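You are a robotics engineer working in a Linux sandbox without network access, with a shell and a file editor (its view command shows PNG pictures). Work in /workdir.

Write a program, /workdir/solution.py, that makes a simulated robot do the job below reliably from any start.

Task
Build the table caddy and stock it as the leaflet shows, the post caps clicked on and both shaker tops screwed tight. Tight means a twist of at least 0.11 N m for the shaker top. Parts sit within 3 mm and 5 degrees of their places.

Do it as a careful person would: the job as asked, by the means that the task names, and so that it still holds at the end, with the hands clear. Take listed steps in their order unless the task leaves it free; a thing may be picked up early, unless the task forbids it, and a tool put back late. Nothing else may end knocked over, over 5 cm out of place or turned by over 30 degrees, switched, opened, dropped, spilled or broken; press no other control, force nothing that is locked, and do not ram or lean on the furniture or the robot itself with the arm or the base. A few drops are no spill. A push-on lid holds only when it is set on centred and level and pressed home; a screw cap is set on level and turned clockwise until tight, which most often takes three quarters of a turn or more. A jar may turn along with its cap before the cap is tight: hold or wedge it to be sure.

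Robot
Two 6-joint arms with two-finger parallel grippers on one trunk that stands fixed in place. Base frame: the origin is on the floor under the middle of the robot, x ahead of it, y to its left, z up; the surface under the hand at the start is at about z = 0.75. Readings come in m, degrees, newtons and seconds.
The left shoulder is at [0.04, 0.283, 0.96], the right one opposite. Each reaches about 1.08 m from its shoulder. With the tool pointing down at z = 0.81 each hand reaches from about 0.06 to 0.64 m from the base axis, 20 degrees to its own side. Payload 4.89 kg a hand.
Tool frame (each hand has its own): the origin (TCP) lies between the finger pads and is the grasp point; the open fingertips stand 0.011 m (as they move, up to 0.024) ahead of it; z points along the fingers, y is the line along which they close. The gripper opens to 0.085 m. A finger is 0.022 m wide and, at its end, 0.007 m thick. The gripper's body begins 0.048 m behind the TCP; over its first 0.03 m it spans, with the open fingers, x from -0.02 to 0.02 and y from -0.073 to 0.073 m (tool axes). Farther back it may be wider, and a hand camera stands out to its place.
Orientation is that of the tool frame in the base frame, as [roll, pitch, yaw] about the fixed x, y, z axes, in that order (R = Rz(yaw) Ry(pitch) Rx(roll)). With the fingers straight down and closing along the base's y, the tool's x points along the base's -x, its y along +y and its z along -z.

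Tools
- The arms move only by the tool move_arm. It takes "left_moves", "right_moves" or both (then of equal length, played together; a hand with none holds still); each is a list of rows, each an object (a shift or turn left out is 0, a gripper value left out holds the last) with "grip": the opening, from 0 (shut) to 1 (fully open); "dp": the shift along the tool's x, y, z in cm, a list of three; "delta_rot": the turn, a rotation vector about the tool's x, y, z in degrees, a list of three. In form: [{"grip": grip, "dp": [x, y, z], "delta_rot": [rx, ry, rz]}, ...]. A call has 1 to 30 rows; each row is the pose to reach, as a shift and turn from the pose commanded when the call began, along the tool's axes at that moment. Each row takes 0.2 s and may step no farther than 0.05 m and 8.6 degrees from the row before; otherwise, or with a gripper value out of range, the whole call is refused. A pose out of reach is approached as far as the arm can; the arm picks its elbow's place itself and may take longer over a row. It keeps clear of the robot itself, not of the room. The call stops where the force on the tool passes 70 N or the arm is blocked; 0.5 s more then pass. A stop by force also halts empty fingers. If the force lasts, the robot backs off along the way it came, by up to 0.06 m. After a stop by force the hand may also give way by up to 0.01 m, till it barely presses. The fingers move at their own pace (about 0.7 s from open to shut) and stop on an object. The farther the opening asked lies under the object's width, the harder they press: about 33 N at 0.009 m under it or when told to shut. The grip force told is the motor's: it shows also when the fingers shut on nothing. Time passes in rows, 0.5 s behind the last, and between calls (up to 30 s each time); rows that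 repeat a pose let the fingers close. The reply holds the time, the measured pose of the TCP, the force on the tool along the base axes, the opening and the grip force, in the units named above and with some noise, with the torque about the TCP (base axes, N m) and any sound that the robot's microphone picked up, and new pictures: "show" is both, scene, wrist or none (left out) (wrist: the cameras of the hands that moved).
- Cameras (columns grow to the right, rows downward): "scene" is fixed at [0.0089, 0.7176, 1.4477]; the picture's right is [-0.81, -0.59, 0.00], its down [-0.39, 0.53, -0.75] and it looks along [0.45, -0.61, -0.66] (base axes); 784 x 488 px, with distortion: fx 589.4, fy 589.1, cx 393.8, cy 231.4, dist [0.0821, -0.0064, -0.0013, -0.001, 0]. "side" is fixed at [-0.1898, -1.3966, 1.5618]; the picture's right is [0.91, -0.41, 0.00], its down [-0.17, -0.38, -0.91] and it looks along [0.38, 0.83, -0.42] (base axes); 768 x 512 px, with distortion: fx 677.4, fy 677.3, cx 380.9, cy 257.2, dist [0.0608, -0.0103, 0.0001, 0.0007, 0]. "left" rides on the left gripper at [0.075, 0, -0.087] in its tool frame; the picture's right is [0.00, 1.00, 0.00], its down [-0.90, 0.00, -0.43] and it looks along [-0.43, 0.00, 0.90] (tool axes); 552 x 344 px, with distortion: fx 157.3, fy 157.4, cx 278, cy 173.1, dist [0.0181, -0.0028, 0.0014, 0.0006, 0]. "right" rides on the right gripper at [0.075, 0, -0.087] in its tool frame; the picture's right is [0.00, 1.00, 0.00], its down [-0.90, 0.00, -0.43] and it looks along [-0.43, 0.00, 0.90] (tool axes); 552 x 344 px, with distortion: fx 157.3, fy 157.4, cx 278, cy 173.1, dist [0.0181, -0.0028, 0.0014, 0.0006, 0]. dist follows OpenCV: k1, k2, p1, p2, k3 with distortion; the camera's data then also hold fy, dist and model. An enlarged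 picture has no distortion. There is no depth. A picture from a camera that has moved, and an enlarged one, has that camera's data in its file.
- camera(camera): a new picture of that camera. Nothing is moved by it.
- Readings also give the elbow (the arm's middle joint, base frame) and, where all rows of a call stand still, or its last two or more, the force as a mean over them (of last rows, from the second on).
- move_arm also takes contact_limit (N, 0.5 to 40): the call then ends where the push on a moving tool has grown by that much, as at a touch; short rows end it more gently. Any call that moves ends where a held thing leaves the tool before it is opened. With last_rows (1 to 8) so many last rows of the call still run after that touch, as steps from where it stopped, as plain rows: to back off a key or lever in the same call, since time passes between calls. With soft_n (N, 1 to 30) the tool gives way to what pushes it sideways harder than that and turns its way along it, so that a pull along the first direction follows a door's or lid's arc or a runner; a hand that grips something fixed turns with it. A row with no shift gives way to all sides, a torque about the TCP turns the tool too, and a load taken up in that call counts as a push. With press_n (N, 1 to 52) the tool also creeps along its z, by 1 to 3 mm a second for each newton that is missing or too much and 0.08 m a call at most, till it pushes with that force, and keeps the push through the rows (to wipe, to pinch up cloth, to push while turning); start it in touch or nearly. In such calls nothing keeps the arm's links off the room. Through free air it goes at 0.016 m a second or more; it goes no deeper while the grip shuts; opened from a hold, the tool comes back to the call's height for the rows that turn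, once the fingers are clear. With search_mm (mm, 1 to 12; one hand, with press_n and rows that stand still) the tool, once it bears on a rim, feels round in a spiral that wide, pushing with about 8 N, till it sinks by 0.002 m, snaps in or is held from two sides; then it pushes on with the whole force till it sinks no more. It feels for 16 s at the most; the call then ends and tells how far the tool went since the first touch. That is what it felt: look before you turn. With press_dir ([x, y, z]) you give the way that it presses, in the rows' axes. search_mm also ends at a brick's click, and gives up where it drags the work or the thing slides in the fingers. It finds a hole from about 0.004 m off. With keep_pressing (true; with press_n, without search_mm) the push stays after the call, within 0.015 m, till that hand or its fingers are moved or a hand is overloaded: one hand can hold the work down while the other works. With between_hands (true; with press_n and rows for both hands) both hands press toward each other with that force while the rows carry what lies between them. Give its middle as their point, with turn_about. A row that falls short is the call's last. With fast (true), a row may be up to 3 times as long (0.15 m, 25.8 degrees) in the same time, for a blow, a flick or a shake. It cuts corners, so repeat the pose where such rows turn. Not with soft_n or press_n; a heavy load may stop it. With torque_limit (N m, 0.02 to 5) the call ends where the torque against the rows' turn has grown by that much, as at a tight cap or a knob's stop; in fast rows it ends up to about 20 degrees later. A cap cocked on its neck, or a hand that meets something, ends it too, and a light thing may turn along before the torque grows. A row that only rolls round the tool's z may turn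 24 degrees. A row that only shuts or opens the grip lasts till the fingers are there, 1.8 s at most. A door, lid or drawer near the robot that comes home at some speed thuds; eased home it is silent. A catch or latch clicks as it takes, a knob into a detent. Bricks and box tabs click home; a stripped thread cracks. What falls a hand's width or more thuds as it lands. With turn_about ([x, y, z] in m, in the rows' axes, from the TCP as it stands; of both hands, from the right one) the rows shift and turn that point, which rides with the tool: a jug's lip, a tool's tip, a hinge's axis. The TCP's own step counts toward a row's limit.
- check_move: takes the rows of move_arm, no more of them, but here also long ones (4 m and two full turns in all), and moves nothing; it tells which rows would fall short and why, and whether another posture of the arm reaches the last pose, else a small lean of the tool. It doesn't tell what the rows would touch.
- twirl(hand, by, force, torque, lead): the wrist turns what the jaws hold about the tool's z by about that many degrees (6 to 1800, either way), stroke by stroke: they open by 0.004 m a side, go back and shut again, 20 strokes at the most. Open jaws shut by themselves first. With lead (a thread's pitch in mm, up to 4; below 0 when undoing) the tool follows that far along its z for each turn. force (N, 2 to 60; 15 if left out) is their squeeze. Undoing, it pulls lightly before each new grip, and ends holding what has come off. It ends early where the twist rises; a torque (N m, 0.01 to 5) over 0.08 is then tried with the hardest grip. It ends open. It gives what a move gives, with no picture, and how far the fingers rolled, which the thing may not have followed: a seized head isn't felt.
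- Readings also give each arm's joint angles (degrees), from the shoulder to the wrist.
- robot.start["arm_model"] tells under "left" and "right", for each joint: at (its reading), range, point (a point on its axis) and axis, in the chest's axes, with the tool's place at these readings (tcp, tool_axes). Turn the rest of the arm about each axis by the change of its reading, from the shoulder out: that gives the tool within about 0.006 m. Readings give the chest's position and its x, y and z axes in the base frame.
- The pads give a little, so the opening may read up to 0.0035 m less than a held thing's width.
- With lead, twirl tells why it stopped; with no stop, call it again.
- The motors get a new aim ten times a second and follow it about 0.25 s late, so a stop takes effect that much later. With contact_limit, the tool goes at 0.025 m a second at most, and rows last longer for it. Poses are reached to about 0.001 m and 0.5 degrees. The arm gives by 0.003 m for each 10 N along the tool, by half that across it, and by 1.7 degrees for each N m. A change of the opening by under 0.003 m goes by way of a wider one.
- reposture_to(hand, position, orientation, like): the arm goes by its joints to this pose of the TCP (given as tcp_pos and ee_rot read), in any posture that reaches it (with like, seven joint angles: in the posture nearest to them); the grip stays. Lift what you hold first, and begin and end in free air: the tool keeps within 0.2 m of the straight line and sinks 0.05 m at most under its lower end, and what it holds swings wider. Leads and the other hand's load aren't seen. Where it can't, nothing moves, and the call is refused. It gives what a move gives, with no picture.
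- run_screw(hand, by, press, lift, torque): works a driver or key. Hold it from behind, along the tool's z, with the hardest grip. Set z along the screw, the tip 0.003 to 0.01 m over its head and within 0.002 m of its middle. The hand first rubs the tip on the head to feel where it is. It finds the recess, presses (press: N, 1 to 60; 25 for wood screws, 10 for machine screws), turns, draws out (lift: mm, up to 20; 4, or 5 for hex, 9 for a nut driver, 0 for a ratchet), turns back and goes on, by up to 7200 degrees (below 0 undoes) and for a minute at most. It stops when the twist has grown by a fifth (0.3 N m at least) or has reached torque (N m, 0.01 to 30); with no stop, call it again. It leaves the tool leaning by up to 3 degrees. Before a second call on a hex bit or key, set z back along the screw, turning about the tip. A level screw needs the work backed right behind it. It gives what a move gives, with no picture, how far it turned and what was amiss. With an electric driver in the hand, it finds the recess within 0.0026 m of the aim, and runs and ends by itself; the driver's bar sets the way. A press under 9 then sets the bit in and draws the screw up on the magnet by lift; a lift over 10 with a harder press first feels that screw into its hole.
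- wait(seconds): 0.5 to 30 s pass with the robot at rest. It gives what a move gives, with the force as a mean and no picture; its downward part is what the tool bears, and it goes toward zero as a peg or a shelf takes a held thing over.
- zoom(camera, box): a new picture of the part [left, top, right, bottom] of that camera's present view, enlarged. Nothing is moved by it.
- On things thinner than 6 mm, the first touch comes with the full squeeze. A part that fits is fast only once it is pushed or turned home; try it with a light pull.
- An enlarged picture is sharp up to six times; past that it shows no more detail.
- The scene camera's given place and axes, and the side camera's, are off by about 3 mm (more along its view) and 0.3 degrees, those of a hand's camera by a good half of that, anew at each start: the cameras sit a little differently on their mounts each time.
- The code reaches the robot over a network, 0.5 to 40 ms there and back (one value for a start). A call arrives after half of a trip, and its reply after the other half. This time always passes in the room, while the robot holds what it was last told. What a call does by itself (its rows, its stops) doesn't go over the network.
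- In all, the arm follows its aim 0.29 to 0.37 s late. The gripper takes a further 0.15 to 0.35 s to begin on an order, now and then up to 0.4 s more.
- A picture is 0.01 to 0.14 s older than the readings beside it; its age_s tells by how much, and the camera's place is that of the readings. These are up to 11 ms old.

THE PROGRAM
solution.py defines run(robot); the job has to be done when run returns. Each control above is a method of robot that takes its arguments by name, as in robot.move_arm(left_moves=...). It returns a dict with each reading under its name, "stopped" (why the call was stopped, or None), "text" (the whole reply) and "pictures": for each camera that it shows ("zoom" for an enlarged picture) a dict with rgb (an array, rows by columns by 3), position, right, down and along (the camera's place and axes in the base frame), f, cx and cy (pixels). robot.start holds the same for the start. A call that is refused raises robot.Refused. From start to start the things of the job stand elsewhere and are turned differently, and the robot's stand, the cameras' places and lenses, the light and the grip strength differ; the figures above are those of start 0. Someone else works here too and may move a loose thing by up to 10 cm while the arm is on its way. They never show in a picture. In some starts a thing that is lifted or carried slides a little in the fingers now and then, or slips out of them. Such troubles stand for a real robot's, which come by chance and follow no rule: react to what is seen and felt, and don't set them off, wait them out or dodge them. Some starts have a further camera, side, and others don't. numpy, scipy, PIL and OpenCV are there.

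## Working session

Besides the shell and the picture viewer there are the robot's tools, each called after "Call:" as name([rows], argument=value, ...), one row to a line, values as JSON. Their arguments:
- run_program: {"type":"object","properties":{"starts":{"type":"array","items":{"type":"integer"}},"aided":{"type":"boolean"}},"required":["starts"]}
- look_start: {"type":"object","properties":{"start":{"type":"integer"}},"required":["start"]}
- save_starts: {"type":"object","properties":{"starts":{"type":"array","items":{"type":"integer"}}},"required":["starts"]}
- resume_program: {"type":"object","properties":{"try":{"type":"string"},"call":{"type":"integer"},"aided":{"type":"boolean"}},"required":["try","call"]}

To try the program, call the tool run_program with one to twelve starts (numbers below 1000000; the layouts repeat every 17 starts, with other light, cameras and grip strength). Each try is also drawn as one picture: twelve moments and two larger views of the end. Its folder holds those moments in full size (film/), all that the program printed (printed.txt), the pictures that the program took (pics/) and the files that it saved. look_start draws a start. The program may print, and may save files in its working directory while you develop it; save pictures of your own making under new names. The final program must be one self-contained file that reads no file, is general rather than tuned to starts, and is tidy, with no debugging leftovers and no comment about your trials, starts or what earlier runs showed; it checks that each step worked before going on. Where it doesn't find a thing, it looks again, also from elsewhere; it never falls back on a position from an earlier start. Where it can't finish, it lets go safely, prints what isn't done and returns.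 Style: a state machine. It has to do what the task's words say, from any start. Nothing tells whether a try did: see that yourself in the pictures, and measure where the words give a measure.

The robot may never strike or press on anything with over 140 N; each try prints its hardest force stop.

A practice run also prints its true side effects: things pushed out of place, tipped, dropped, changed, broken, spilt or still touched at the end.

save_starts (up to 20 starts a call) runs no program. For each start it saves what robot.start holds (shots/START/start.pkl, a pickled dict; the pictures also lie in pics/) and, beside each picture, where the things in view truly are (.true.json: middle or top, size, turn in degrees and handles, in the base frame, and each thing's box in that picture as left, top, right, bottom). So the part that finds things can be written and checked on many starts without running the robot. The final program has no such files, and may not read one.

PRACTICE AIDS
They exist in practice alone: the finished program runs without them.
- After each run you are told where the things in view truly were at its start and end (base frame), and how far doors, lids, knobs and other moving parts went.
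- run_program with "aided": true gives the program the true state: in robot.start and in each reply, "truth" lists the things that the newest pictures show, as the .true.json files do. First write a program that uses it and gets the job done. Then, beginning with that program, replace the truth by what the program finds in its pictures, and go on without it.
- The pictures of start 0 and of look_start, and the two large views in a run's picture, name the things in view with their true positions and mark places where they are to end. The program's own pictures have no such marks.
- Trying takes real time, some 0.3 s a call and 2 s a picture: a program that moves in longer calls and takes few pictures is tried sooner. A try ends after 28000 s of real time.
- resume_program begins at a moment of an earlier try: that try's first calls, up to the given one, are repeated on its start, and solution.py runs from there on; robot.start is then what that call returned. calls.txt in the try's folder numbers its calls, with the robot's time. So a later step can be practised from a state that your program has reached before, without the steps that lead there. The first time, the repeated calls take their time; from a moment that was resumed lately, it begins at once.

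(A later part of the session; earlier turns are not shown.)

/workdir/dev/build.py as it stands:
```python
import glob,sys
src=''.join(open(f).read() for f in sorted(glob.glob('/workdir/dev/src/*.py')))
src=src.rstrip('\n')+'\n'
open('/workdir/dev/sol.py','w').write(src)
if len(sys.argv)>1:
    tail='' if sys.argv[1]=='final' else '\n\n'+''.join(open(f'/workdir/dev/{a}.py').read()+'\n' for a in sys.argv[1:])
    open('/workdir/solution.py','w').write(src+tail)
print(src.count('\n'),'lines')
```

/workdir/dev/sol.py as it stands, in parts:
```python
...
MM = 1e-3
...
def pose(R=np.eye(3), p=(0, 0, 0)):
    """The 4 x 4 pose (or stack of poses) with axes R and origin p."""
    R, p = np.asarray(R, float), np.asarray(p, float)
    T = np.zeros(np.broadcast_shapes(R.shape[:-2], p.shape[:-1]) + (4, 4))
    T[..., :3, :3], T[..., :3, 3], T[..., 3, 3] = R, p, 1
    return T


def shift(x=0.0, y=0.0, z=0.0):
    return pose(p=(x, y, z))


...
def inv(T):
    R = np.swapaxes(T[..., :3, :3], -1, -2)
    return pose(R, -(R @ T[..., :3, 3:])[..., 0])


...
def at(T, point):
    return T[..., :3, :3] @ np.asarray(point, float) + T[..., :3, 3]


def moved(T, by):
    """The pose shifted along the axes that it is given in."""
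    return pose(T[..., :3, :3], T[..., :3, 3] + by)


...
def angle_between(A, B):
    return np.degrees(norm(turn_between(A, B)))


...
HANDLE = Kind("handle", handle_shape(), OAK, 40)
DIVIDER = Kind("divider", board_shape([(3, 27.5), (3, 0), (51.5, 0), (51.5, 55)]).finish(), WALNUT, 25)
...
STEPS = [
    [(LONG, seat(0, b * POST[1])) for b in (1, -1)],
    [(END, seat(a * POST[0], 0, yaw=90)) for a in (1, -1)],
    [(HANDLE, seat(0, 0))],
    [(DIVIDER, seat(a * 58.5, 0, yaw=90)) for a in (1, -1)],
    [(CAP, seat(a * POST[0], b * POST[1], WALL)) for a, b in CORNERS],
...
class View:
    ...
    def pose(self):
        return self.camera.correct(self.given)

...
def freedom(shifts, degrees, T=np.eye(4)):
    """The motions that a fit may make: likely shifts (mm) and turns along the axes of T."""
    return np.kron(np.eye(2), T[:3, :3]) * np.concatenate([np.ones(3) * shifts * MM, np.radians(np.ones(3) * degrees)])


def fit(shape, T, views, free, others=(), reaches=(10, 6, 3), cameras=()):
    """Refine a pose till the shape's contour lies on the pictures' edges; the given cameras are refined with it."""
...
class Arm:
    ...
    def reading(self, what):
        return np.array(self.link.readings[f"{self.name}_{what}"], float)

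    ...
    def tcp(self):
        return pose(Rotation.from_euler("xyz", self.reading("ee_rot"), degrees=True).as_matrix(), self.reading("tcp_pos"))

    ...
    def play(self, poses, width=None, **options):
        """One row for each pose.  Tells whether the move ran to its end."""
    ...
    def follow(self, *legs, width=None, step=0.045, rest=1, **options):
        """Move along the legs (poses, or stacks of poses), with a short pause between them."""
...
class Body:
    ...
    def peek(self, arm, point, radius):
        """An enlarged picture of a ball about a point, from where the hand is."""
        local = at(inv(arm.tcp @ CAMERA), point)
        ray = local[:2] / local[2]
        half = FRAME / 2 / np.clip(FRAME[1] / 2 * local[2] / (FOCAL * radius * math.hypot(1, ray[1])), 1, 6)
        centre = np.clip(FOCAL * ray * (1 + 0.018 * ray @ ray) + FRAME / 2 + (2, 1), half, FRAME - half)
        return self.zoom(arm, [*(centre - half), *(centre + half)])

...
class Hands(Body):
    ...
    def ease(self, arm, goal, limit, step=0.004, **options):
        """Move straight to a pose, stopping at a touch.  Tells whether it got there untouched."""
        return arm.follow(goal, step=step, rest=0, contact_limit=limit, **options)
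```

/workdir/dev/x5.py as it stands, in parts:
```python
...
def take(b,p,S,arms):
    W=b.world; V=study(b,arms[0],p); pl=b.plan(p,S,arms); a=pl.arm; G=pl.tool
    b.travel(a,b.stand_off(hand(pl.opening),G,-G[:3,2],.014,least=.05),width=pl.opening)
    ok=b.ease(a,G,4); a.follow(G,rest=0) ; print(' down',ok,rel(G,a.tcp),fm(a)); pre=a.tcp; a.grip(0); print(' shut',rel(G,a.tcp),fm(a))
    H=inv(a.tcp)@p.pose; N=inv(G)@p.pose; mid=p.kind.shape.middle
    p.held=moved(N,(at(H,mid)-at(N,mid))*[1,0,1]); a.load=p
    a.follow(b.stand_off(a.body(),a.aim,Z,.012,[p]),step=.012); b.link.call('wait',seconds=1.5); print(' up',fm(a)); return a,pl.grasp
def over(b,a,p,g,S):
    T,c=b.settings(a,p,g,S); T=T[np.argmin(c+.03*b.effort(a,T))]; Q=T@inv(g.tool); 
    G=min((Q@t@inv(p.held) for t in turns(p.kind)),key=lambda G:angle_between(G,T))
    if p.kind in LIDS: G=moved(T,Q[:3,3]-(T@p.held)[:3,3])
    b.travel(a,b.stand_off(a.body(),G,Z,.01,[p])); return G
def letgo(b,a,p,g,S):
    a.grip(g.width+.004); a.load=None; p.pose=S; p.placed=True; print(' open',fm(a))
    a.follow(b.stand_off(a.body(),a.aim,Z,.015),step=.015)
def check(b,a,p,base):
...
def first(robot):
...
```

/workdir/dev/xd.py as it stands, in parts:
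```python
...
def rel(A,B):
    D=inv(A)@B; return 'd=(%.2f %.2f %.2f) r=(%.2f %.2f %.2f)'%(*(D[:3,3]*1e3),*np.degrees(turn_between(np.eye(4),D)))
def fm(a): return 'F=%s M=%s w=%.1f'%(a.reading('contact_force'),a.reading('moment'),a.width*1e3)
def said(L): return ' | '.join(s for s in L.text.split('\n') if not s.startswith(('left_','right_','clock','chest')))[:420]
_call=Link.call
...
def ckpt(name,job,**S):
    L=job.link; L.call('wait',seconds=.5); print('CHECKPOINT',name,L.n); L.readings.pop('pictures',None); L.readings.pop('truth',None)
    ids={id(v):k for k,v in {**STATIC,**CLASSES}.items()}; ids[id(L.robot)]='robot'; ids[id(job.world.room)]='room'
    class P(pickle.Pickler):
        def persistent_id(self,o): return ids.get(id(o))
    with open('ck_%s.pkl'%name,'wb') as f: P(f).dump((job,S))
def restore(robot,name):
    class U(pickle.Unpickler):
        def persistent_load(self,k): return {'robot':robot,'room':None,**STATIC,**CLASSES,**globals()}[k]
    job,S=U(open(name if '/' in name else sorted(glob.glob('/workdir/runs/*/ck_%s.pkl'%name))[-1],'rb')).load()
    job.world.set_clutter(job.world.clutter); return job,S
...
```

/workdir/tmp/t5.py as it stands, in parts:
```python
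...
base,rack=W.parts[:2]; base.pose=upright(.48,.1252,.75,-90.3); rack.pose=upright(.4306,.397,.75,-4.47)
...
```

View /workdir/runs/020_start0/film.png

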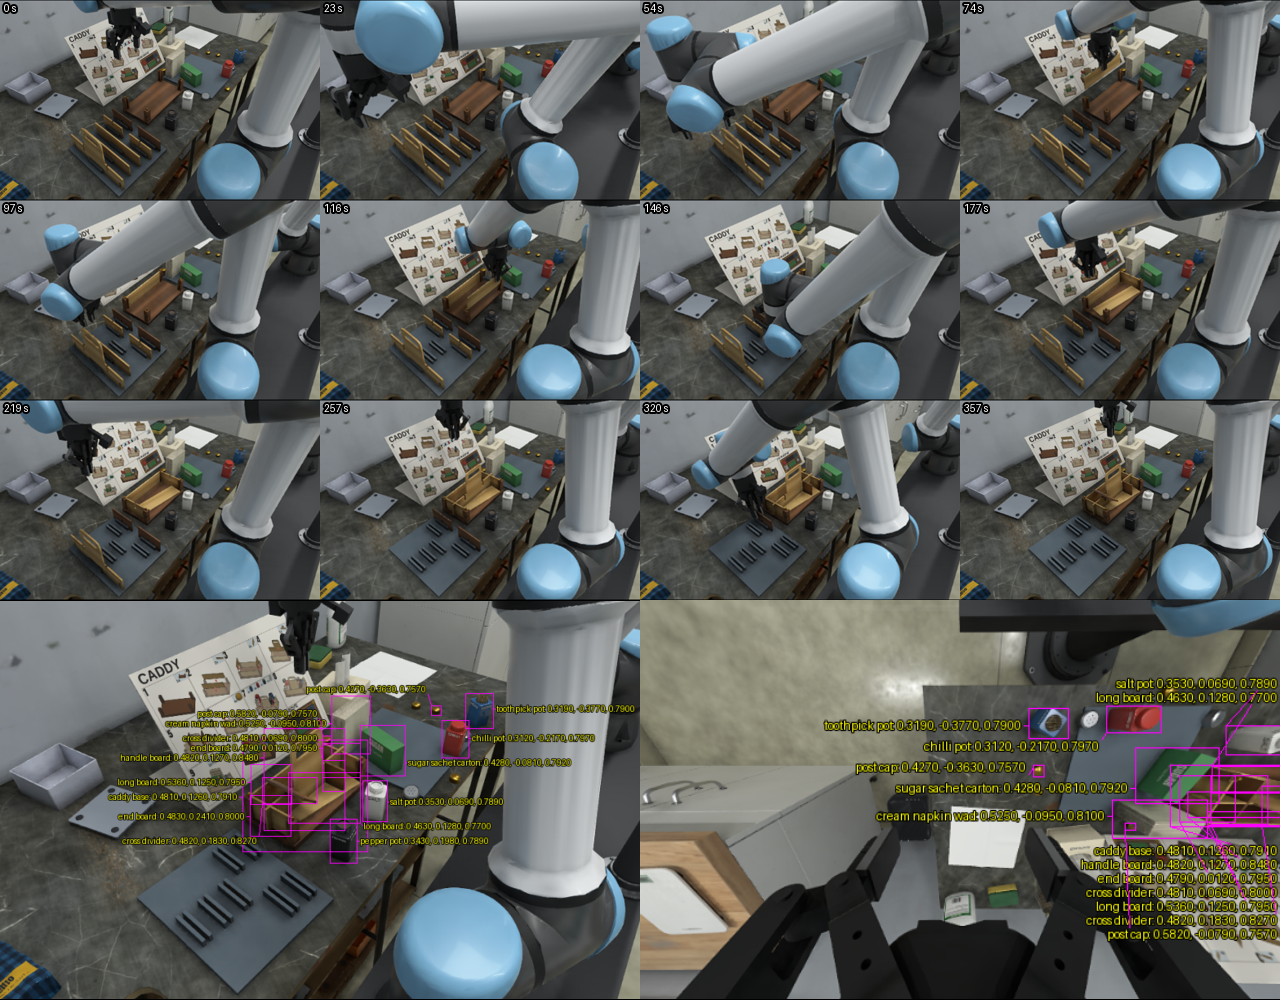

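```bash
cd /workdir && cat > dev/x6.py <<'E'
def strain(a,p):
    F,M=a.reading('contact_force'),a.reading('moment'); foot=p.pose[:3,3]
    n=p.pose[:3,1]; arm_=(a.tcp[:3,3]-foot)*Z
    return np.array([F[2],(M+np.cross(arm_,F))@n,F@p.pose[:3,0],F@n])
def thread(b,a,p,G,level,log):
    b.ease(a,moved(G,Z*(level+2*MM)),4); a.play([a.aim]*3); s0=strain(a,p); h=2.; off=np.zeros(2); n=0
    for k in range(40):
        h-=1.1; Q=moved(G,Z*(level+h*MM)+p.pose[:3,:2]@off*MM); a.play([Q]*3); s=strain(a,p)-s0
        log.append('%.1f[%.1f %.1f|%.1f %.2f]'%((a.tcp-G)[2,3]*1e3-level*1e3,*(p.pose[:3,:2].T@(a.tcp-G)[:3,3]*1e3),s[0],s[1]))
        if s[0]>2.5 or abs(s[1])>.13:
            n+=1; h=min(h+2.6,1.6); off=0.35*math.sqrt(n)*np.array([math.cos(2.4*n),math.sin(2.4*n)]); log[-1]+='!'
        elif h<-3: return Q,n
    return None,n
def run(robot):
    b=first(robot); l,r=b.arms; W=b.world; L=b.link; base=W.parts[0]; rng=np.random.default_rng(1)
    for st in STEPS[:4]:
      for k,S0 in st:
        S=base.pose@S0; p=[p for p in W.parts if p.kind is k and not p.placed][0]; print(k.name,L.readings['clock'])
        a,g=take(b,p,S,[l]); G=over(b,a,p,g,S); levels={HANDLE:[27.5],DIVIDER:[55,27.5]}.get(k,[55])
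        for i in range(4):
            bias=np.r_[rng.normal(0,.5,2),0]*MM*(i<3); Q=moved(G,p.pose[:3,:3]@bias)
            for lv in levels:
                log=[]; R,n=thread(b,a,p,Q,lv*MM,log); print('  bias',bias[:2]*1e3,lv,n,' '.join(log[-9:]))
            if i<3: a.follow(moved(G,Z*(levels[0]+5)*MM))
        ok=b.ease(a,moved(G,-Z*1.5*MM),6); print(' ins',ok,rel(G,a.tcp),fm(a))
        letgo(b,a,p,g,S); check(b,a,p,base)
    ckpt('boards',b)
E
python3 dev/build.py xd x5 x6
```

```text
1225 lines
```

Call:
run_program(starts=[0], aided=true)

```text
start 0: the program ran to its end; ended at 772 s after 594 calls; force stops 0; side effects: none; picture: runs/021_start0/film.png
truly, at the start (base frame, m): caddy base middle [0.48, 0.125, 0.791], turned -90.0 degrees; handle board middle [0.438, 0.48, 0.833], turned -5.0 degrees; long board middle [0.435, 0.44, 0.785], turned -5.0 degrees; end board middle [0.36, 0.359, 0.785], turned -5.0 degrees; cross divider middle [0.357, 0.316, 0.785], turned -5.0 degrees; long board middle [0.431, 0.397, 0.785], turned -5.0 degrees; end board middle [0.496, 0.349, 0.785], turned -5.0 degrees; cross divider middle [0.492, 0.306, 0.785], turned -5.0 degrees; salt pot middle [0.353, 0.069, 0.789], turned 111.0 degrees; pepper pot middle [0.343, 0.198, 0.789], turned 100.0 degrees; chilli pot middle [0.312, -0.217, 0.797], turned -173.0 degrees; toothpick pot middle [0.319, -0.377, 0.79], turned 61.0 degrees; sugar sachet carton middle [0.428, -0.081, 0.792], turned -16.0 degrees; cream napkin wad middle [0.525, -0.095, 0.81], turned -90.0 degrees; post cap middle [0.582, -0.079, 0.757], turned 101.0 degrees; post cap middle [0.427, -0.363, 0.757], turned -73.0 degrees
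truly, at the end (base frame, m): caddy base middle [0.482, 0.125, 0.791], turned -91.0 degrees; handle board middle [0.482, 0.125, 0.843], turned -90.0 degrees; long board middle [0.427, 0.126, 0.795], turned -91.0 degrees; end board middle [0.481, 0.011, 0.795], turned 179.0 degrees; cross divider middle [0.482, 0.067, 0.795], turned -1.0 degrees; long board middle [0.537, 0.125, 0.795], turned -91.0 degrees; end board middle [0.483, 0.239, 0.795], turned -1.0 degrees; cross divider middle [0.483, 0.184, 0.795], turned 0.0 degrees; salt pot middle [0.353, 0.069, 0.789], turned 111.0 degrees; pepper pot middle [0.343, 0.198, 0.789], turned 100.0 degrees; chilli pot middle [0.312, -0.217, 0.797], turned -173.0 degrees; toothpick pot middle [0.319, -0.377, 0.79], turned 61.0 degrees; sugar sachet carton middle [0.428, -0.081, 0.792], turned -16.0 degrees; cream napkin wad middle [0.525, -0.095, 0.81], turned -90.0 degrees; post cap middle [0.582, -0.079, 0.757], turned 101.0 degrees; post cap middle [0.427, -0.363, 0.757], turned -73.0 degrees
2.9[0.4 0.4|-0.2 0.02]
  bias [ 0. -0.] 55 0 1.4[0.7 -0.6|-0.7 -0.03] 0.4[0.7 -0.7|-1.1 -0.07] -0.5[0.7 -0.5|-0.9 -0.02] -1.5[0.7 -0.5|-0.6 -0.02] -2.8[0.6 -0.6|-1.2 -0.01]
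  bias [ 0. -0.] 27.5 0 1.8[-0.5 -0.3|0.6 0.04] 0.9[-0.6 -0.4|0.6 0.04] -0.1[0.4 0.1|-0.1 0.01] -1.2[0.4 0.0|0.1 0.05] -2.2[0.2 0.1|0.3 -0.05]
 ins True d=(-1.10 -0.23 0.58) r=(0.13 0.01 -0.13) F=[-2.5  0.5  0.1] M=[-0.01 -0.06  0.01] w=4.7
 open F=[-0.1  0.3 -0.1] M=[-0.03  0.01  0.01] w=10.2
 base d=(-0.06 0.45 0.07) r=(0.00 0.00 0.28) 0.47
 CHECK divider d=(0.73 -0.48 -0.01) r=(0.06 0.20 -0.33) 0.69
divider 651.6
 study divider d=(-0.08 -0.15 -0.56) r=(0.10 -0.00 -0.53) 0.81 (491.6 305.8 757.4) yaw -5.00 tilt 0.10
 down True d=(-0.97 -0.37 -0.34) r=(0.17 -0.20 -0.15) F=[0.2 0.  0.7] M=[ 0.01 -0.02  0.01] w=18.9
 shut d=(-0.97 -0.37 -0.34) r=(0.17 -0.20 -0.15) F=[0.5 0.6 0.2] M=[ 0.07 -0.02 -0.01] w=4.9
 up F=[-0.4  0.1 -0.1] M=[-0.03  0.02 -0.01] w=4.9
  bias [0.3  0.45] 55 0 1.7[0.3 0.2|-0.4 -0.08] 0.6[0.2 -0.1|0.7 -0.03] -0.3[1.5 -0.1|1.2 -0.06] -1.8[0.8 -0.3|1.9 -0.06] -4.0[0.6 -0.0|0.8 0.01]
  bias [0.3  0.45] 27.5 0 0.8[0.8 -1.3|0.7 -0.01] -0.2[0.8 -0.8|1.6 0.11] -1.4[1.0 -0.8|1.2 0.06] -2.3[1.0 -0.4|0.7 0.04] -3.2[1.0 0.2|2.1 0.01]
  bias [ 0.16 -0.41] 55 0 1.2[1.3 -0.4|-0.2 -0.09] 0.0[1.2 -0.4|0.8 -0.03] -0.8[0.7 0.5|-0.5 -0.06] -2.0[1.2 -0.4|-0.3 -0.01] -2.9[1.3 -0.3|-0.4 -0.06]
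  bias [ 0.16 -0.41] 27.5 1 1.3[1.4 -0.4|-0.4 0.07] 0.0[1.5 -0.4|-0.8 0.00] -0.8[1.4 -0.4|1.9 0.03] -0.8[1.1 -0.6|2.9 0.11]! 0.2[0.7 0.4|0.3 0.01] -1.2[0.9 -0.3|-1.4 0.04] -2.4[0.8 -0.1|-0.1 -0.05]
  bias [ 0.37 -0.25] 55 1 1.6[1.2 0.2|-0.3 0.02] 0.2[1.7 -0.9|0.4 -0.05] -0.4[1.3 -0.2|0.1 -0.03] -0.4[1.3 -0.2|1.0 -0.13]! 0.4[1.1 -0.1|-0.4 -0.03] -1.3[1.2 -0.2|-0.1 -0.01] -2.5[1.2 -0.0|0.1 -0.04]
  bias [ 0.37 -0.25] 27.5 0 1.7[1.4 -0.9|-0.1 0.08] 0.6[0.9 0.1|-0.4 0.02] -0.6[0.9 0.0|-0.8 0.08] -1.5[1.8 -0.8|-0.4 0.08] -2.6[1.5 -0.7|0.1 0.11]
  bias [ 0. -0.] 55 0 2.1[0.9 -1.0|-0.1 -0.08] 1.1[1.5 -0.4|-0.6 -0.00] 0.1[1.7 -0.5|-0.4 0.02] -0.9[1.4 -0.7|-0.1 -0.03] -2.2[1.5 -0.4|-1.1 0.01]
  bias [ 0. -0.] 27.5 0 1.8[1.0 0.5|0.5 0.05] 0.7[1.1 0.2|1.2 -0.01] -0.3[1.1 0.2|0.7 -0.08] -1.1[1.7 -0.4|0.6 0.03] -1.9[1.9 -0.2|1.7 0.03]
 ins False d=(-1.44 0.40 -0.53) r=(0.07 0.02 0.04) F=[ 0.4 -0.9  0.4] M=[-0.01 -0.01  0.02] w=4.9
 open F=[-0.4 -0.3 -0.4] M=[-0.01 -0.02 -0.03] w=9.9
 base d=(-0.39 0.64 0.00) r=(0.01 0.01 -0.43) 0.46
 CHECK divider d=(0.71 0.09 -0.07) r=(0.11 -0.03 0.37) 0.75
CHECKPOINT boards 594
```

```bash
cd /workdir && grep -v -E '^ (study|down|shut|up|open)' runs/021_start0/printed.txt | cut -c1-260 | head -50
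```

```text
cal 0.5757664209120116 (480.1 125.2 749.8) yaw -90.30 tilt 0.01 51.0
long board 51.0
  bias [0.17 0.41] 55 0 1.5[0.3 -0.1|0.1 0.02] 0.2[0.3 0.1|0.6 0.02] -1.6[0.3 -0.2|0.2 -0.05] -2.5[0.5 -0.0|1.5 -0.03] -3.7[0.3 -0.0|0.4 0.04]
  bias [ 0.17 -0.65] 55 0 1.3[-0.7 0.4|-1.4 0.09] -0.9[-0.4 0.3|-0.5 0.01] -2.2[-0.6 0.3|-0.6 0.09] -3.0[0.1 0.1|-0.3 0.12] -4.0[0.2 0.3|0.2 0.06]
  bias [0.45 0.22] 55 0 0.7[-0.3 0.2|0.1 0.01] -0.4[-0.1 0.5|-0.8 0.03] -1.2[0.3 -0.3|-0.2 0.01] -2.2[0.1 -0.1|0.6 0.04] -3.3[0.1 -0.2|-0.8 0.01]
  bias [-0.  0.] 55 0 0.5[0.6 0.1|1.5 -0.05] -0.6[0.6 -0.0|1.7 -0.04] -1.6[-0.6 0.2|0.8 -0.05] -2.9[-0.2 -0.2|1.6 -0.00] -3.9[-0.2 -0.3|0.9 -0.07]
 ins True d=(0.15 0.20 0.79) r=(0.20 0.09 -0.10) F=[-1.   1.8  3.9] M=[ 0.    0.05 -0.01] w=4.7
 base d=(-0.05 0.30 -0.06) r=(0.00 -0.01 -0.08) 0.57
 CHECK long board d=(-0.21 0.09 -0.52) r=(0.22 0.23 0.18) 0.84
long board 124.5
  bias [0.18 0.15] 55 0 1.3[0.3 -0.2|-1.1 0.03] -0.8[0.6 -0.3|-0.2 0.01] -1.9[0.3 -0.1|1.1 0.02] -2.9[0.5 -0.1|0.6 0.04] -4.0[0.3 0.0|0.1 0.04]
  bias [0.01 0.27] 55 0 0.0[0.7 -0.1|0.4 -0.04] -0.1[0.1 0.7|-0.5 0.00] -1.0[-0.0 0.8|0.0 -0.01] -2.7[0.6 0.0|0.5 -0.02] -4.0[0.5 0.2|0.2 0.03]
  bias [-0.37 -0.08] 55 1 1.3[0.1 -0.4|0.2 -0.04] 0.0[0.1 -0.2|2.1 -0.03] -1.1[0.2 -0.4|1.8 -0.06] -2.6[-0.1 0.3|2.0 0.16]! -0.8[-0.0 0.1|1.3 -0.07] -2.3[-0.0 0.3|0.6 -0.02] -3.3[-0.0 0.3|0.4 -0.00]
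  bias [-0.  0.] 55 0 1.1[0.9 -0.1|0.7 0.00] 0.0[0.1 -0.5|1.2 0.04] -0.9[-0.6 0.1|0.5 -0.01] -2.0[-0.5 0.3|1.3 0.10] -3.6[-0.1 -0.6|-0.1 0.05]
 ins True d=(0.30 0.21 0.66) r=(0.09 0.08 -0.18) F=[0.4 0.3 1.9] M=[-0.06 -0.03 -0.07] w=4.7
 base d=(0.04 0.13 -0.05) r=(0.00 -0.01 0.03) 0.55
 CHECK long board d=(0.07 -0.51 0.16) r=(-0.06 -0.01 0.06) 0.88
end board 202.7
  bias [ 0.02 -0.15] 55 0 0.6[-0.3 -0.7|1.1 -0.04] -0.3[-0.3 -0.6|2.1 0.01] -1.4[-0.4 -0.5|1.4 -0.02] -3.2[-0.2 -0.4|1.4 -0.06] -4.2[-0.3 -0.2|0.1 0.03]
  bias [-0.39 -0.13] 55 0 0.2[-0.2 0.3|-0.3 0.01] -1.1[-0.2 0.4|0.3 -0.03] -2.1[-0.2 0.4|-0.3 0.03] -2.0[-0.3 0.4|0.4 0.01] -4.2[-0.2 0.5|-0.4 0.02]
  bias [ 0.   -0.14] 55 0 -0.1[0.3 0.9|1.7 -0.00] -0.0[0.3 0.9|1.1 -0.03] -1.5[0.5 0.2|0.1 -0.01] -3.0[0.1 0.4|1.7 -0.00] -4.1[0.3 0.2|0.5 -0.04]
  bias [0. 0.] 55 0 1.3[-0.1 0.7|-0.8 -0.01] -0.6[-0.3 0.7|-0.3 0.03] -1.6[-0.3 0.7|-0.1 -0.05] -2.6[0.3 -0.1|0.3 0.09] -3.7[0.3 0.1|0.2 0.07]
 ins True d=(0.05 0.02 0.85) r=(0.07 -0.09 0.06) F=[-0.4  0.1  1.8] M=[-0.02  0.12 -0.03] w=4.5
 base d=(0.06 -0.14 0.18) r=(-0.00 0.01 -0.09) 0.45
 CHECK end board d=(-0.36 -2.96 -0.38) r=(-3.06 -0.11 -0.09) 0.87
end board 278.4
  bias [-1.36 -0.94] 55 0 0.9[0.5 0.5|-0.8 -0.04] -0.1[0.4 0.5|-0.7 -0.08] -1.0[-0.4 0.2|-0.6 -0.05] -2.0[-0.4 0.6|1.3 -0.05] -3.6[-0.1 0.5|1.0 0.01]
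  bias [-0.09 -0.21] 55 0 1.4[-1.0 0.1|0.1 -0.03] 0.6[-0.4 -0.8|-0.3 -0.02] -0.8[-0.4 -0.8|0.0 0.05] -1.6[-0.2 -0.3|2.0 -0.02] -3.0[-0.3 -0.2|-0.4 0.03]
  bias [0.11 0.11] 55 0 0.6[-0.7 -0.3|0.3 -0.00] -0.3[-0.5 -0.3|0.6 0.04] -1.5[-0.5 -0.3|-0.1 -0.01] -2.5[-0.7 -0.1|0.9 0.00] -3.5[-0.5 -0.3|0.7 0.03]
  bias [ 0. -0.] 55 0 0.5[-0.4 -0.1|0.4 -0.02] -0.5[-0.7 -0.1|-0.5 -0.03] -2.0[-0.5 -0.4|-0.5 0.03] -3.0[-0.5 -0.4|0.1 -0.05] -4.2[-0.5 -0.6|-0.8 0.01]
 ins True d=(0.30 -0.31 0.38) r=(-0.02 0.11 -0.13) F=[-0.3  1.1  0. ] M=[-0.01 -0.03 -0.02] w=4.7
 base d=(-0.09 -0.13 -0.17) r=(-0.01 0.00 -0.09) 0.46
 CHECK end board d=(0.25 -0.04 -0.46) r=(0.43 -0.31 -0.02) 0.78
handle 348.1
  bias [-0.19  1.02] 27.5 19 0.5[-0.9 -0.2|0.0 -0.07] -0.5[-1.0 -0.2|-1.3 -0.10] -0.9[-1.0 -0.2|2.6 -0.09]! -0.9[1.1 -1.4|-0.9 -0.04] -1.8[1.0 -1.1|0.7 -0.09] -2.6[0.8 -1.2|-0.8 -0.13]! -1.5[-0.0 1.1|-1.0 -0.11] -1.9[-0.6 1.4|0.1 0.05] -2.7[-0.5 0.9|0.2 -0.05]
  bias [0.32 0.33] 27.5 20 -1.2[0.4 -0.1|4.5 -0.22]! -0.6[-0.3 0.8|1.1 0.17]! -0.8[0.2 -1.3|0.3 0.18]! 0.0[1.3 0.8|-0.1 0.13]! -0.3[-1.9 -0.2|0.2 0.23]! -0.8[0.5 -0.5|0.9 0.02] -1.1[0.5 -0.4|3.2 0.32]! 0.0[-0.6 1.8|1.0 0.05] -0.8[-0.6 2.0|2.1 0.26]!
  bias [-0.26 -0.82] 27.5 8 0.0[-0.2 0.7|-0.1 0.11] -1.2[-0.3 0.7|0.0 -0.00] -2.6[-0.3 0.6|0.4 0.16]! -0.6[-0.4 -1.1|-0.8 0.12] -1.9[-0.4 -0.9|0.8 0.03] -2.6[-1.0 -0.9|0.3 0.13]! -1.0[0.5 0.0|0.2 0.06] -2.3[0.6 0.0|-0.8 0.13] -3.4[0.7 0.0|-0.1 0.09]
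  bias [0. 0.] 27.5 1 1.1[-0.7 -1.3|0.6 0.06] -0.9[0.3 -0.9|0.5 0.12] -2.2[0.4 -0.9|-0.1 0.18]! -0.5[-0.6 -1.4|0.4 0.06] -1.6[0.4 -0.7|-0.2 0.08] -2.9[-1.4 -0.5|-0.4 0.03] -4.0[-1.2 -0.7|-0.1 0.11]
 ins True d=(-0.06 0.03 0.26) r=(-0.10 0.02 -0.02) F=[-0.7  0.3  3.3] M=[0.29 0.04 0.02] w=4.6
 base d=(0.13 0.46 0.12) r=(0.01 0.00 -0.01) 0.48
 CHECK handle d=(0.09 -0.05 -0.11) r=(0.11 -0.14 -0.06) 0.64
divider 534.3
  bias [-0.61 -0.34] 55 0 0.5[-0.4 -0.2|0.0 0.06] -0.5[-0.3 0.0|0.0 0.02] -1.6[-0.2 -0.4|-1.0 0.06] -2.8[-0.2 -0.1|0.1 0.01] -4.5[-0.3 -0.2|-0.1 0.04]
  bias [-0.61 -0.34] 27.5 1 0.8[-0.5 -0.5|0.2 -0.08] -0.2[-0.3 -0.2|-0.7 0.02] -1.5[-0.4 -0.4|-0.5 0.04] -1.9[-0.2 -0.5|3.3 0.08]! -1.1[-1.0 0.4|-0.5 0.02] -2.6[-0.1 -0.5|0.2 -0.01] -2.6[-0.1 -0.5|-0.8 -0.03]
  bias [-0.04 -0.47] 55 0 0.1[-0.5 -0.9|0.5 -0.00] -1.0[-1.3 0.1|0.1 0.01] -2.0[-0.4 -1.1|0.3 0.04] -3.0[-0.0 -0.7|0.9 0.01] -3.7[0.6 -0.2|0.7 0.03]
  bias [-0.04 -0.47] 27.5 0 0.7[-0.1 0.3|0.5 0.01] -0.2[0.0 0.3|-0.1 -0.07] -1.2[-0.2 0.2|-0.1 -0.04] -2.5[-0.1 -0.0|0.3 -0.05] -3.5[-0.1 -0.0|-0.4 -0.03]
  bias [-0.05  0.05] 55 0 1.0[1.2 1.0|0.7 -0.11] -0.0[0.4 0.1|-0.4 -0.06] -1.0[0.5 0.5|0.9 -0.05] -2.0[0.3 0.3|0.2 -0.05] -3.2[0.2 0.3|0.3 -0.06]
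  bias [-0.05  0.05] 27.5 0 1.2[0.2 0.4|0.2 0.07] 0.3[0.3 0.2|0.0 0.02] -0.9[0.3 0.5|0.4 0.04] -2.1[0.3 0.4|1.4 0.12] -2.9[0.4 0.4|-0.2 0.02]
  bias [ 0. -0.] 55 0 1.4[0.7 -0.6|-0.7 -0.03] 0.4[0.7 -0.7|-1.1 -0.07] -0.5[0.7 -0.5|-0.9 -0.02] -1.5[0.7 -0.5|-0.6 -0.02] -2.8[0.6 -0.6|-1.2 -0.01]
  bias [ 0. -0.] 27.5 0 1.8[-0.5 -0.3|0.6 0.04] 0.9[-0.6 -0.4|0.6 0.04] -0.1[0.4 0.1|-0.1 0.01] -1.2[0.4 0.0|0.1 0.05] -2.2[0.2 0.1|0.3 -0.05]
```

```bash
cd /workdir && python3 - <<'E'
p='dev/xd.py'; s=open(p).read()
s=s.replace("if not s.startswith(('left_','right_','clock','chest')))[:420]","if not s.startswith(('left_','right_','clock','chest','left joints','right joints')))[:300]")
open(p,'w').write(s)
E
cat > dev/x7.py <<'E'
def inhand(b,a,p,tag=''):
    v=b.peek(a,p.middle,p.kind.shape.reach+.006); T=a.tcp@p.held
    f=fit(p.kind.shape,T,[v],freedom((2,.2,2),(.2,3,.2),a.tcp),(),(16,10,6,4,3)); print(' inhand',tag,rel(a.tcp@shift(*at(p.held,p.kind.shape.middle)),a.tcp@shift(*at(inv(a.tcp)@f.pose,p.kind.shape.middle))),'ang %.1f'%angle_between(T,f.pose),'%.2f'%f.support,f.count,f.doubt[:3]*1e3)
    SH.append((v.rgb,v.given,v.focal,v.centre,a.tcp,a.width,p.kind.name,T,f.pose))
SH=[]
def run(robot):
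    b,_=restore(robot,'boards'); l,r=b.arms; W=b.world; L=b.link; base=W.parts[0]
    for i,(k,S0) in enumerate(STEPS[4]):
        S=base.pose@S0; p=[p for p in W.parts if p.kind is k and not p.placed][0]; print(k.name,L.readings['clock'])
        a,g=take(b,p,S,[r,l]); G=over(b,a,p,g,S); inhand(b,a,p)
        G=moved(G,np.array([0,.8,0,1.6][i])*X*MM)
        ok=b.ease(a,moved(G,-Z*MM),3,step=.0015); print(' touch',ok,rel(G,a.tcp),fm(a),said(L))
        if i<2:
          for n in (5,10,15,20,26):
            a.play([a.aim]*6,press_n=n); print(' press',n,rel(G,a.tcp),fm(a),said(L))
        else:
            ok=b.ease(a,moved(G,-Z*9*MM),25,step=.0015); print(' push',ok,rel(G,a.tcp),fm(a),said(L))
        ok=b.ease(a,moved(a.aim,Z*1.5*MM),3,step=.0005); print(' pull',ok,rel(G,a.tcp),fm(a),said(L))
        letgo(b,a,p,g,S); check(b,a,p,base)
    ckpt('caps',b)
    for k,S0 in STEPS[5]:
        S=base.pose@S0; p=[p for p in W.parts if p.kind is k and not p.placed][0]; print(k.name,L.readings['clock'])
        a,g=take(b,p,S,[r,l] if p.pose[1,3]<0 else [l,r]); G=over(b,a,p,g,S); inhand(b,a,p)
        ok=b.ease(a,moved(G,-Z*1.5*MM),3); print(' touch',ok,rel(G,a.tcp),fm(a))
        letgo(b,a,p,g,S); p.pose=check(b,a,p,base)
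    ckpt('pots',b); pickle.dump(SH,open('inhand.pkl','wb'))
E
python3 dev/build.py xd x5 x7
```

```text
1225 lines
```

Call:
resume_program(try="021_start0", call=594, aided=true)

```text
start 0: the program crashed; ended at 1011 s after 167 calls; force stops 0; side effects: none; picture: runs/022_start0/film.png
truly, at the start (base frame, m): caddy base middle [0.48, 0.125, 0.791], turned -90.0 degrees; handle board middle [0.438, 0.48, 0.833], turned -5.0 degrees; long board middle [0.435, 0.44, 0.785], turned -5.0 degrees; end board middle [0.36, 0.359, 0.785], turned -5.0 degrees; cross divider middle [0.357, 0.316, 0.785], turned -5.0 degrees; long board middle [0.431, 0.397, 0.785], turned -5.0 degrees; end board middle [0.496, 0.349, 0.785], turned -5.0 degrees; cross divider middle [0.492, 0.306, 0.785], turned -5.0 degrees; salt pot middle [0.353, 0.069, 0.789], turned 111.0 degrees; pepper pot middle [0.343, 0.198, 0.789], turned 100.0 degrees; chilli pot middle [0.312, -0.217, 0.797], turned -173.0 degrees; toothpick pot middle [0.319, -0.377, 0.79], turned 61.0 degrees; sugar sachet carton middle [0.428, -0.081, 0.792], turned -16.0 degrees; cream napkin wad middle [0.525, -0.095, 0.81], turned -90.0 degrees; post cap middle [0.582, -0.079, 0.757], turned 101.0 degrees; post cap middle [0.427, -0.363, 0.757], turned -73.0 degrees
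truly, at the end (base frame, m): caddy base middle [0.483, 0.126, 0.791], turned -91.0 degrees; handle board middle [0.483, 0.125, 0.843], turned -91.0 degrees; long board middle [0.428, 0.126, 0.795], turned -91.0 degrees; end board middle [0.481, 0.011, 0.795], turned 179.0 degrees; cross divider middle [0.482, 0.067, 0.795], turned -1.0 degrees; long board middle [0.538, 0.125, 0.795], turned -91.0 degrees; end board middle [0.484, 0.239, 0.796], turned -1.0 degrees; cross divider middle [0.484, 0.183, 0.795], turned -12.0 degrees; salt pot middle [0.353, 0.069, 0.789], turned 111.0 degrees; pepper pot middle [0.343, 0.198, 0.789], turned 100.0 degrees; chilli pot middle [0.509, 0.192, 0.84], turned 172.0 degrees; toothpick pot middle [0.319, -0.377, 0.79], turned 61.0 degrees; sugar sachet carton middle [0.428, -0.081, 0.792], turned -16.0 degrees; cream napkin wad middle [0.525, -0.095, 0.81], turned -90.0 degrees; post cap middle [0.576, -0.013, 0.757], turned 100.0 degrees; post cap middle [0.538, 0.239, 0.831], turned -115.0 degrees
.03 0.14 -0.09) F=[-0.5 -0.6  0. ] M=[-0.02  0.02  0.  ] w=23.6
 up F=[-0.2  0.2 -0.9] M=[ 0.01  0.   -0.01] w=23.6
 inhand  d=(0.03 -0.49 -0.31) r=(0.00 0.00 0.00) ang 0.6 0.65 55 [0.1  0.06 0.18]
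 touch False d=(0.98 -0.81 -5.01) r=(0.03 0.02 0.08) F=[-0.5  0.5 -1.1] M=[0.01 0.01 0.02] w=23.6 stopped in row 9 (right hand): the force on the tool changed by as much as was asked; the commanded pose now lies on the row's line, as far along as the tool got
 push True d=(-0.12 0.08 0.09) r=(-0.17 -0.08 0.18) F=[-5.4 -0.5 18.3] M=[-0.05  0.13 -0.01] w=23.6 heard: snap
 pull True d=(-0.12 0.08 0.29) r=(-0.17 -0.08 0.18) F=[-5.4 -1.3 15.7] M=[-0.02  0.13 -0.03] w=23.6 
 open F=[0.2 0.3 0.7] M=[0.   0.01 0.01] w=28.4
 base d=(0.45 0.48 0.01) r=(0.01 0.00 0.37) 0.44
 CHECK post cap d=(0.13 -0.00 0.04) r=(-0.41 -0.03 -4.59) 0.60
CHECKPOINT caps 725
chilli pot 958.3
 study chilli pot d=(0.99 -1.23 -6.91) r=(-0.35 -1.84 91.11) 0.52 (311.7 -217.0 755.9) yaw 96.23 tilt 1.49
 down True d=(-0.15 0.71 -0.01) r=(0.08 0.13 0.03) F=[ 0.3 -1.  -1.2] M=[-0.07 -0.01  0.02] w=55.1
 shut d=(-0.05 0.72 -0.01) r=(-0.02 0.03 0.03) F=[0.5 0.6 1. ] M=[ 0.01  0.   -0.02] w=41.3
 up F=[-0.6 -0.2 -0.5] M=[ 0.    0.01 -0.01] w=41.3
 inhand  d=(0.47 -0.29 -2.16) r=(0.00 0.00 0.00) ang 0.6 0.55 119 [0.04 0.08 0.13]
 touch False d=(-0.04 0.40 -54.01) r=(-0.16 0.19 -0.15) F=[-0.9 -0.6  0.1] M=[-0.01 -0.01 -0.01] w=41.3
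 open F=[-0.4  0.1 -0.2] M=[-0.02  0.01 -0.05] w=45.1
 base d=(-0.00 -0.10 0.03) r=(0.00 0.00 -0.02) 0.46
 CHECK chilli pot d=(2.03 0.80 2.21) r=(1.02 -1.87 -6.46) 0.24
toothpick pot 993.1
 study toothpick pot d=(1.32 -1.30 -7.05) r=(-0.32 0.04 91.72) 0.61 (318.5 -376.5 750.2) yaw -29.24 tilt 0.02
Traceback (most recent call last):
  File "solution.py", line 1328, in run
    a,g=take(b,p,S,[r,l] if p.pose[1,3]<0 else [l,r]); G=over(b,a,p,g,S); inhand(b,a,p)
        ~~~~^^^^^^^^^^^^^^^^^^^^^^^^^^^^^^^^^^^^^^^^^
  File "solution.py", line 1275, in take
    b.travel(a,b.stand_off(hand(pl.opening),G,-G[:3,2],.014,least=.05),width=pl.opening)
    ~~~~~~~~^^^^^^^^^^^^^^^^^^^^^^^^^^^^^^^^^^^^^^^^^^^^^^^^^^^^^^^^^^^^^^^^^^^^^^^^^^^^
  File "solution.py", line 1022, in travel
    raise Trouble(f"the {arm.name} arm found no way")
<run_path>.Trouble: the left arm found no way
```

```bash
cd /workdir && head -62 runs/022_start0/printed.txt | sed -e 's/stopped in row.*got/STOP/' | cut -c1-170
```

```text
post cap 772.1
 study post cap d=(0.15 1.35 -3.79) r=(2.84 -0.84 9.82) 0.77 (581.4 -79.0 751.3) yaw -88.43 tilt 0.03
 down True d=(1.75 1.38 -1.83) r=(-0.18 0.02 0.37) F=[ 0.4 -0.2 -0.3] M=[-0.05 -0.03 -0.01] w=37.8
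 shut d=(1.38 1.59 -6.53) r=(-0.28 -0.08 0.37) F=[-3.2 -0.9 10.4] M=[0.01 0.06 0.03] w=0.0
 up F=[-0.1 -0.8 -0.1] M=[-0.01 -0.02 -0.03] w=0.0
 inhand  d=(0.36 -0.04 1.24) r=(0.00 0.00 0.00) ang 1.7 0.17 32 [0.69 0.18 1.4 ]
 touch True d=(0.60 -0.28 0.99) r=(-0.10 -0.08 -0.09) F=[0.  0.  0.7] M=[0.01 0.02 0.  ] w=0.0 
 press 5 d=(0.64 -0.50 4.59) r=(-0.10 -0.18 -0.09) F=[-1.2 -1.6  3.8] M=[-0.04  0.03 -0.02] w=0.0 
 press 10 d=(0.64 -0.50 4.69) r=(-0.10 -0.18 -0.09) F=[-1.3 -2.9  9.4] M=[-0.06  0.06  0.02] w=0.0 
 press 15 d=(0.67 -0.40 4.69) r=(-0.20 -0.18 -0.09) F=[-1.7 -2.9 14.8] M=[-0.06  0.05  0.01] w=0.0 
 press 20 d=(0.67 -0.40 4.69) r=(-0.20 -0.28 -0.09) F=[-2.7 -5.  21.2] M=[-0.14  0.   -0.03] w=0.0 
 press 26 d=(0.69 -0.30 4.69) r=(-0.20 -0.28 -0.09) F=[-3.6 -5.9 24.7] M=[-0.14  0.03 -0.07] w=0.0 
 pull True d=(0.67 -0.40 4.69) r=(-0.30 -0.18 -0.09) F=[-4.5 -2.5 22.5] M=[-0.11  0.06 -0.03] w=0.0 
 open F=[-0.1  0.3 -0.8] M=[-0.03 -0.02  0.02] w=27.9
 base d=(0.16 0.07 -0.00) r=(-0.00 0.00 -0.05) 0.52
 CHECK post cap d=(-1.79 -1.77 -2.72) r=(1.12 -1.95 0.62) 0.18
post cap 826.2
 study post cap d=(0.03 -0.55 -1.11) r=(-0.39 1.60 2.60) 0.87 (426.4 -362.8 750.3) yaw 25.95 tilt 0.53
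 down True d=(-0.20 -0.19 -0.04) r=(-0.00 -0.20 -0.15) F=[ 0.  -0.8 -0.2] M=[-0.02 -0.04 -0.02] w=37.7
 shut d=(0.56 -0.38 -0.14) r=(-0.00 -0.20 -0.15) F=[0.2 0.5 0.1] M=[-0.01 -0.04 -0.02] w=24.0
 up F=[ 0.3 -0.5 -0.5] M=[0.   0.02 0.01] w=24.0
 inhand  d=(-0.71 -0.39 0.39) r=(0.00 0.00 0.00) ang 0.8 0.64 54 [0.12 0.04 0.19]
 touch False d=(0.54 0.31 -6.35) r=(-0.09 0.02 -0.14) F=[ 0.2  1.2 -1.2] M=[ 0.01  0.03 -0.02] w=24.0 STOP
 press 5 d=(0.85 -0.08 -5.75) r=(-0.09 0.22 -0.14) F=[-3.7  1.1  4. ] M=[0.04 0.12 0.04] w=24.0 
 press 10 d=(0.81 0.14 -1.85) r=(-0.29 0.02 -0.14) F=[-4.4  0.9 10.5] M=[-0.01  0.1   0.  ] w=24.0 
 press 15 d=(0.68 0.07 -1.05) r=(-0.29 -0.08 -0.04) F=[-3.3 -3.4 14.8] M=[-0.02  0.03 -0.01] w=24.0 heard: snap
 press 20 d=(0.52 0.22 -0.95) r=(-0.29 -0.08 -0.14) F=[-4.7 -4.9 18.5] M=[-0.07  0.11  0.  ] w=24.0 
 press 26 d=(0.35 0.37 -0.95) r=(-0.20 -0.18 -0.14) F=[-5.  -5.1 25.4] M=[-0.14  0.17  0.  ] w=24.0 
 pull True d=(0.20 0.20 -0.85) r=(-0.29 -0.08 -0.14) F=[-5.4 -2.9 22.9] M=[-0.09  0.11  0.01] w=24.0 
 open F=[-0.4 -0.6  0.7] M=[ 0.   -0.02 -0.03] w=28.3
 base d=(-0.36 -0.11 -0.12) r=(-0.00 0.01 -0.08) 0.48
 CHECK post cap d=(-0.21 0.55 0.57) r=(-0.76 0.30 0.04) 0.53
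post cap 874.7
 study post cap d=(1.08 -1.42 -1.01) r=(-1.09 -4.53 -27.58) 0.85 (480.3 -353.4 750.0) yaw 20.09 tilt 0.30
 down True d=(-0.52 -0.01 -0.50) r=(-0.01 0.05 0.09) F=[-0.7  0.3 -0.1] M=[ 0.03 -0.03  0.02] w=38.1
 shut d=(-0.52 -0.01 -0.40) r=(-0.01 0.05 0.09) F=[-0.7  0.   0.5] M=[ 0.01  0.01 -0.01] w=23.6
 up F=[ 0.2  0.9 -0.1] M=[ 0.01  0.01 -0.01] w=23.6
 inhand  d=(-0.01 -0.13 -0.25) r=(0.00 0.00 0.00) ang 0.8 0.66 55 [0.11 0.04 0.18]
 touch False d=(0.11 0.05 -2.17) r=(0.01 0.13 -0.12) F=[-0.7  0.4 -0.3] M=[ 0.01 -0.01  0.01] w=23.6 STOP
 push False d=(-0.16 0.29 -0.87) r=(0.01 0.13 -0.02) F=[-0.1  0.4  1.1] M=[ 0.   -0.01 -0.02] w=23.6 heard: snap | STOP
 pull True d=(-0.16 0.29 -0.87) r=(0.11 0.13 -0.02) F=[ 0.4 -0.1  0.4] M=[-0.03 -0.01 -0.03] w=23.6 
 open F=[ 0.5 -0.7 -0.6] M=[ 0.01 -0.01  0.03] w=27.8
 base d=(-0.10 0.47 0.02) r=(0.01 0.00 -0.30) 0.50
 CHECK post cap d=(-0.02 0.10 0.71) r=(-0.12 0.54 -0.23) 0.80
post cap 914.2
 study post cap d=(0.15 -0.64 -3.07) r=(1.14 -0.86 -0.32) 0.86 (263.8 -129.3 749.7) yaw 56.51 tilt 0.41
 down True d=(-0.29 -0.41 0.21) r=(-0.03 0.14 -0.09) F=[-0.2 -0.5 -0.3] M=[ 0.   -0.02 -0.03] w=38.0
 shut d=(-0.29 -0.41 0.21) r=(-0.03 0.14 -0.09) F=[-0.5 -0.6  0. ] M=[-0.02  0.02  0.  ] w=23.6
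 up F=[-0.2  0.2 -0.9] M=[ 0.01  0.   -0.01] w=23.6
 inhand  d=(0.03 -0.49 -0.31) r=(0.00 0.00 0.00) ang 0.6 0.65 55 [0.1  0.06 0.18]
 touch False d=(0.98 -0.81 -5.01) r=(0.03 0.02 0.08) F=[-0.5  0.5 -1.1] M=[0.01 0.01 0.02] w=23.6 STOP
 push True d=(-0.12 0.08 0.09) r=(-0.17 -0.08 0.18) F=[-5.4 -0.5 18.3] M=[-0.05  0.13 -0.01] w=23.6 heard: snap
 pull True d=(-0.12 0.08 0.29) r=(-0.17 -0.08 0.18) F=[-5.4 -1.3 15.7] M=[-0.02  0.13 -0.03] w=23.6 
 open F=[0.2 0.3 0.7] M=[0.   0.01 0.01] w=28.4
 base d=(0.45 0.48 0.01) r=(0.01 0.00 0.37) 0.44
 CHECK post cap d=(0.13 -0.00 0.04) r=(-0.41 -0.03 -4.59) 0.60
CHECKPOINT caps 725
chilli pot 958.3
 study chilli pot d=(0.99 -1.23 -6.91) r=(-0.35 -1.84 91.11) 0.52 (311.7 -217.0 755.9) yaw 96.23 tilt 1.49
 down True d=(-0.15 0.71 -0.01) r=(0.08 0.13 0.03) F=[ 0.3 -1.  -1.2] M=[-0.07 -0.01  0.02] w=55.1
 shut d=(-0.05 0.72 -0.01) r=(-0.02 0.03 0.03) F=[0.5 0.6 1. ] M=[ 0.01  0.   -0.02] w=41.3
 up F=[-0.6 -0.2 -0.5] M=[ 0.    0.01 -0.01] w=41.3
```

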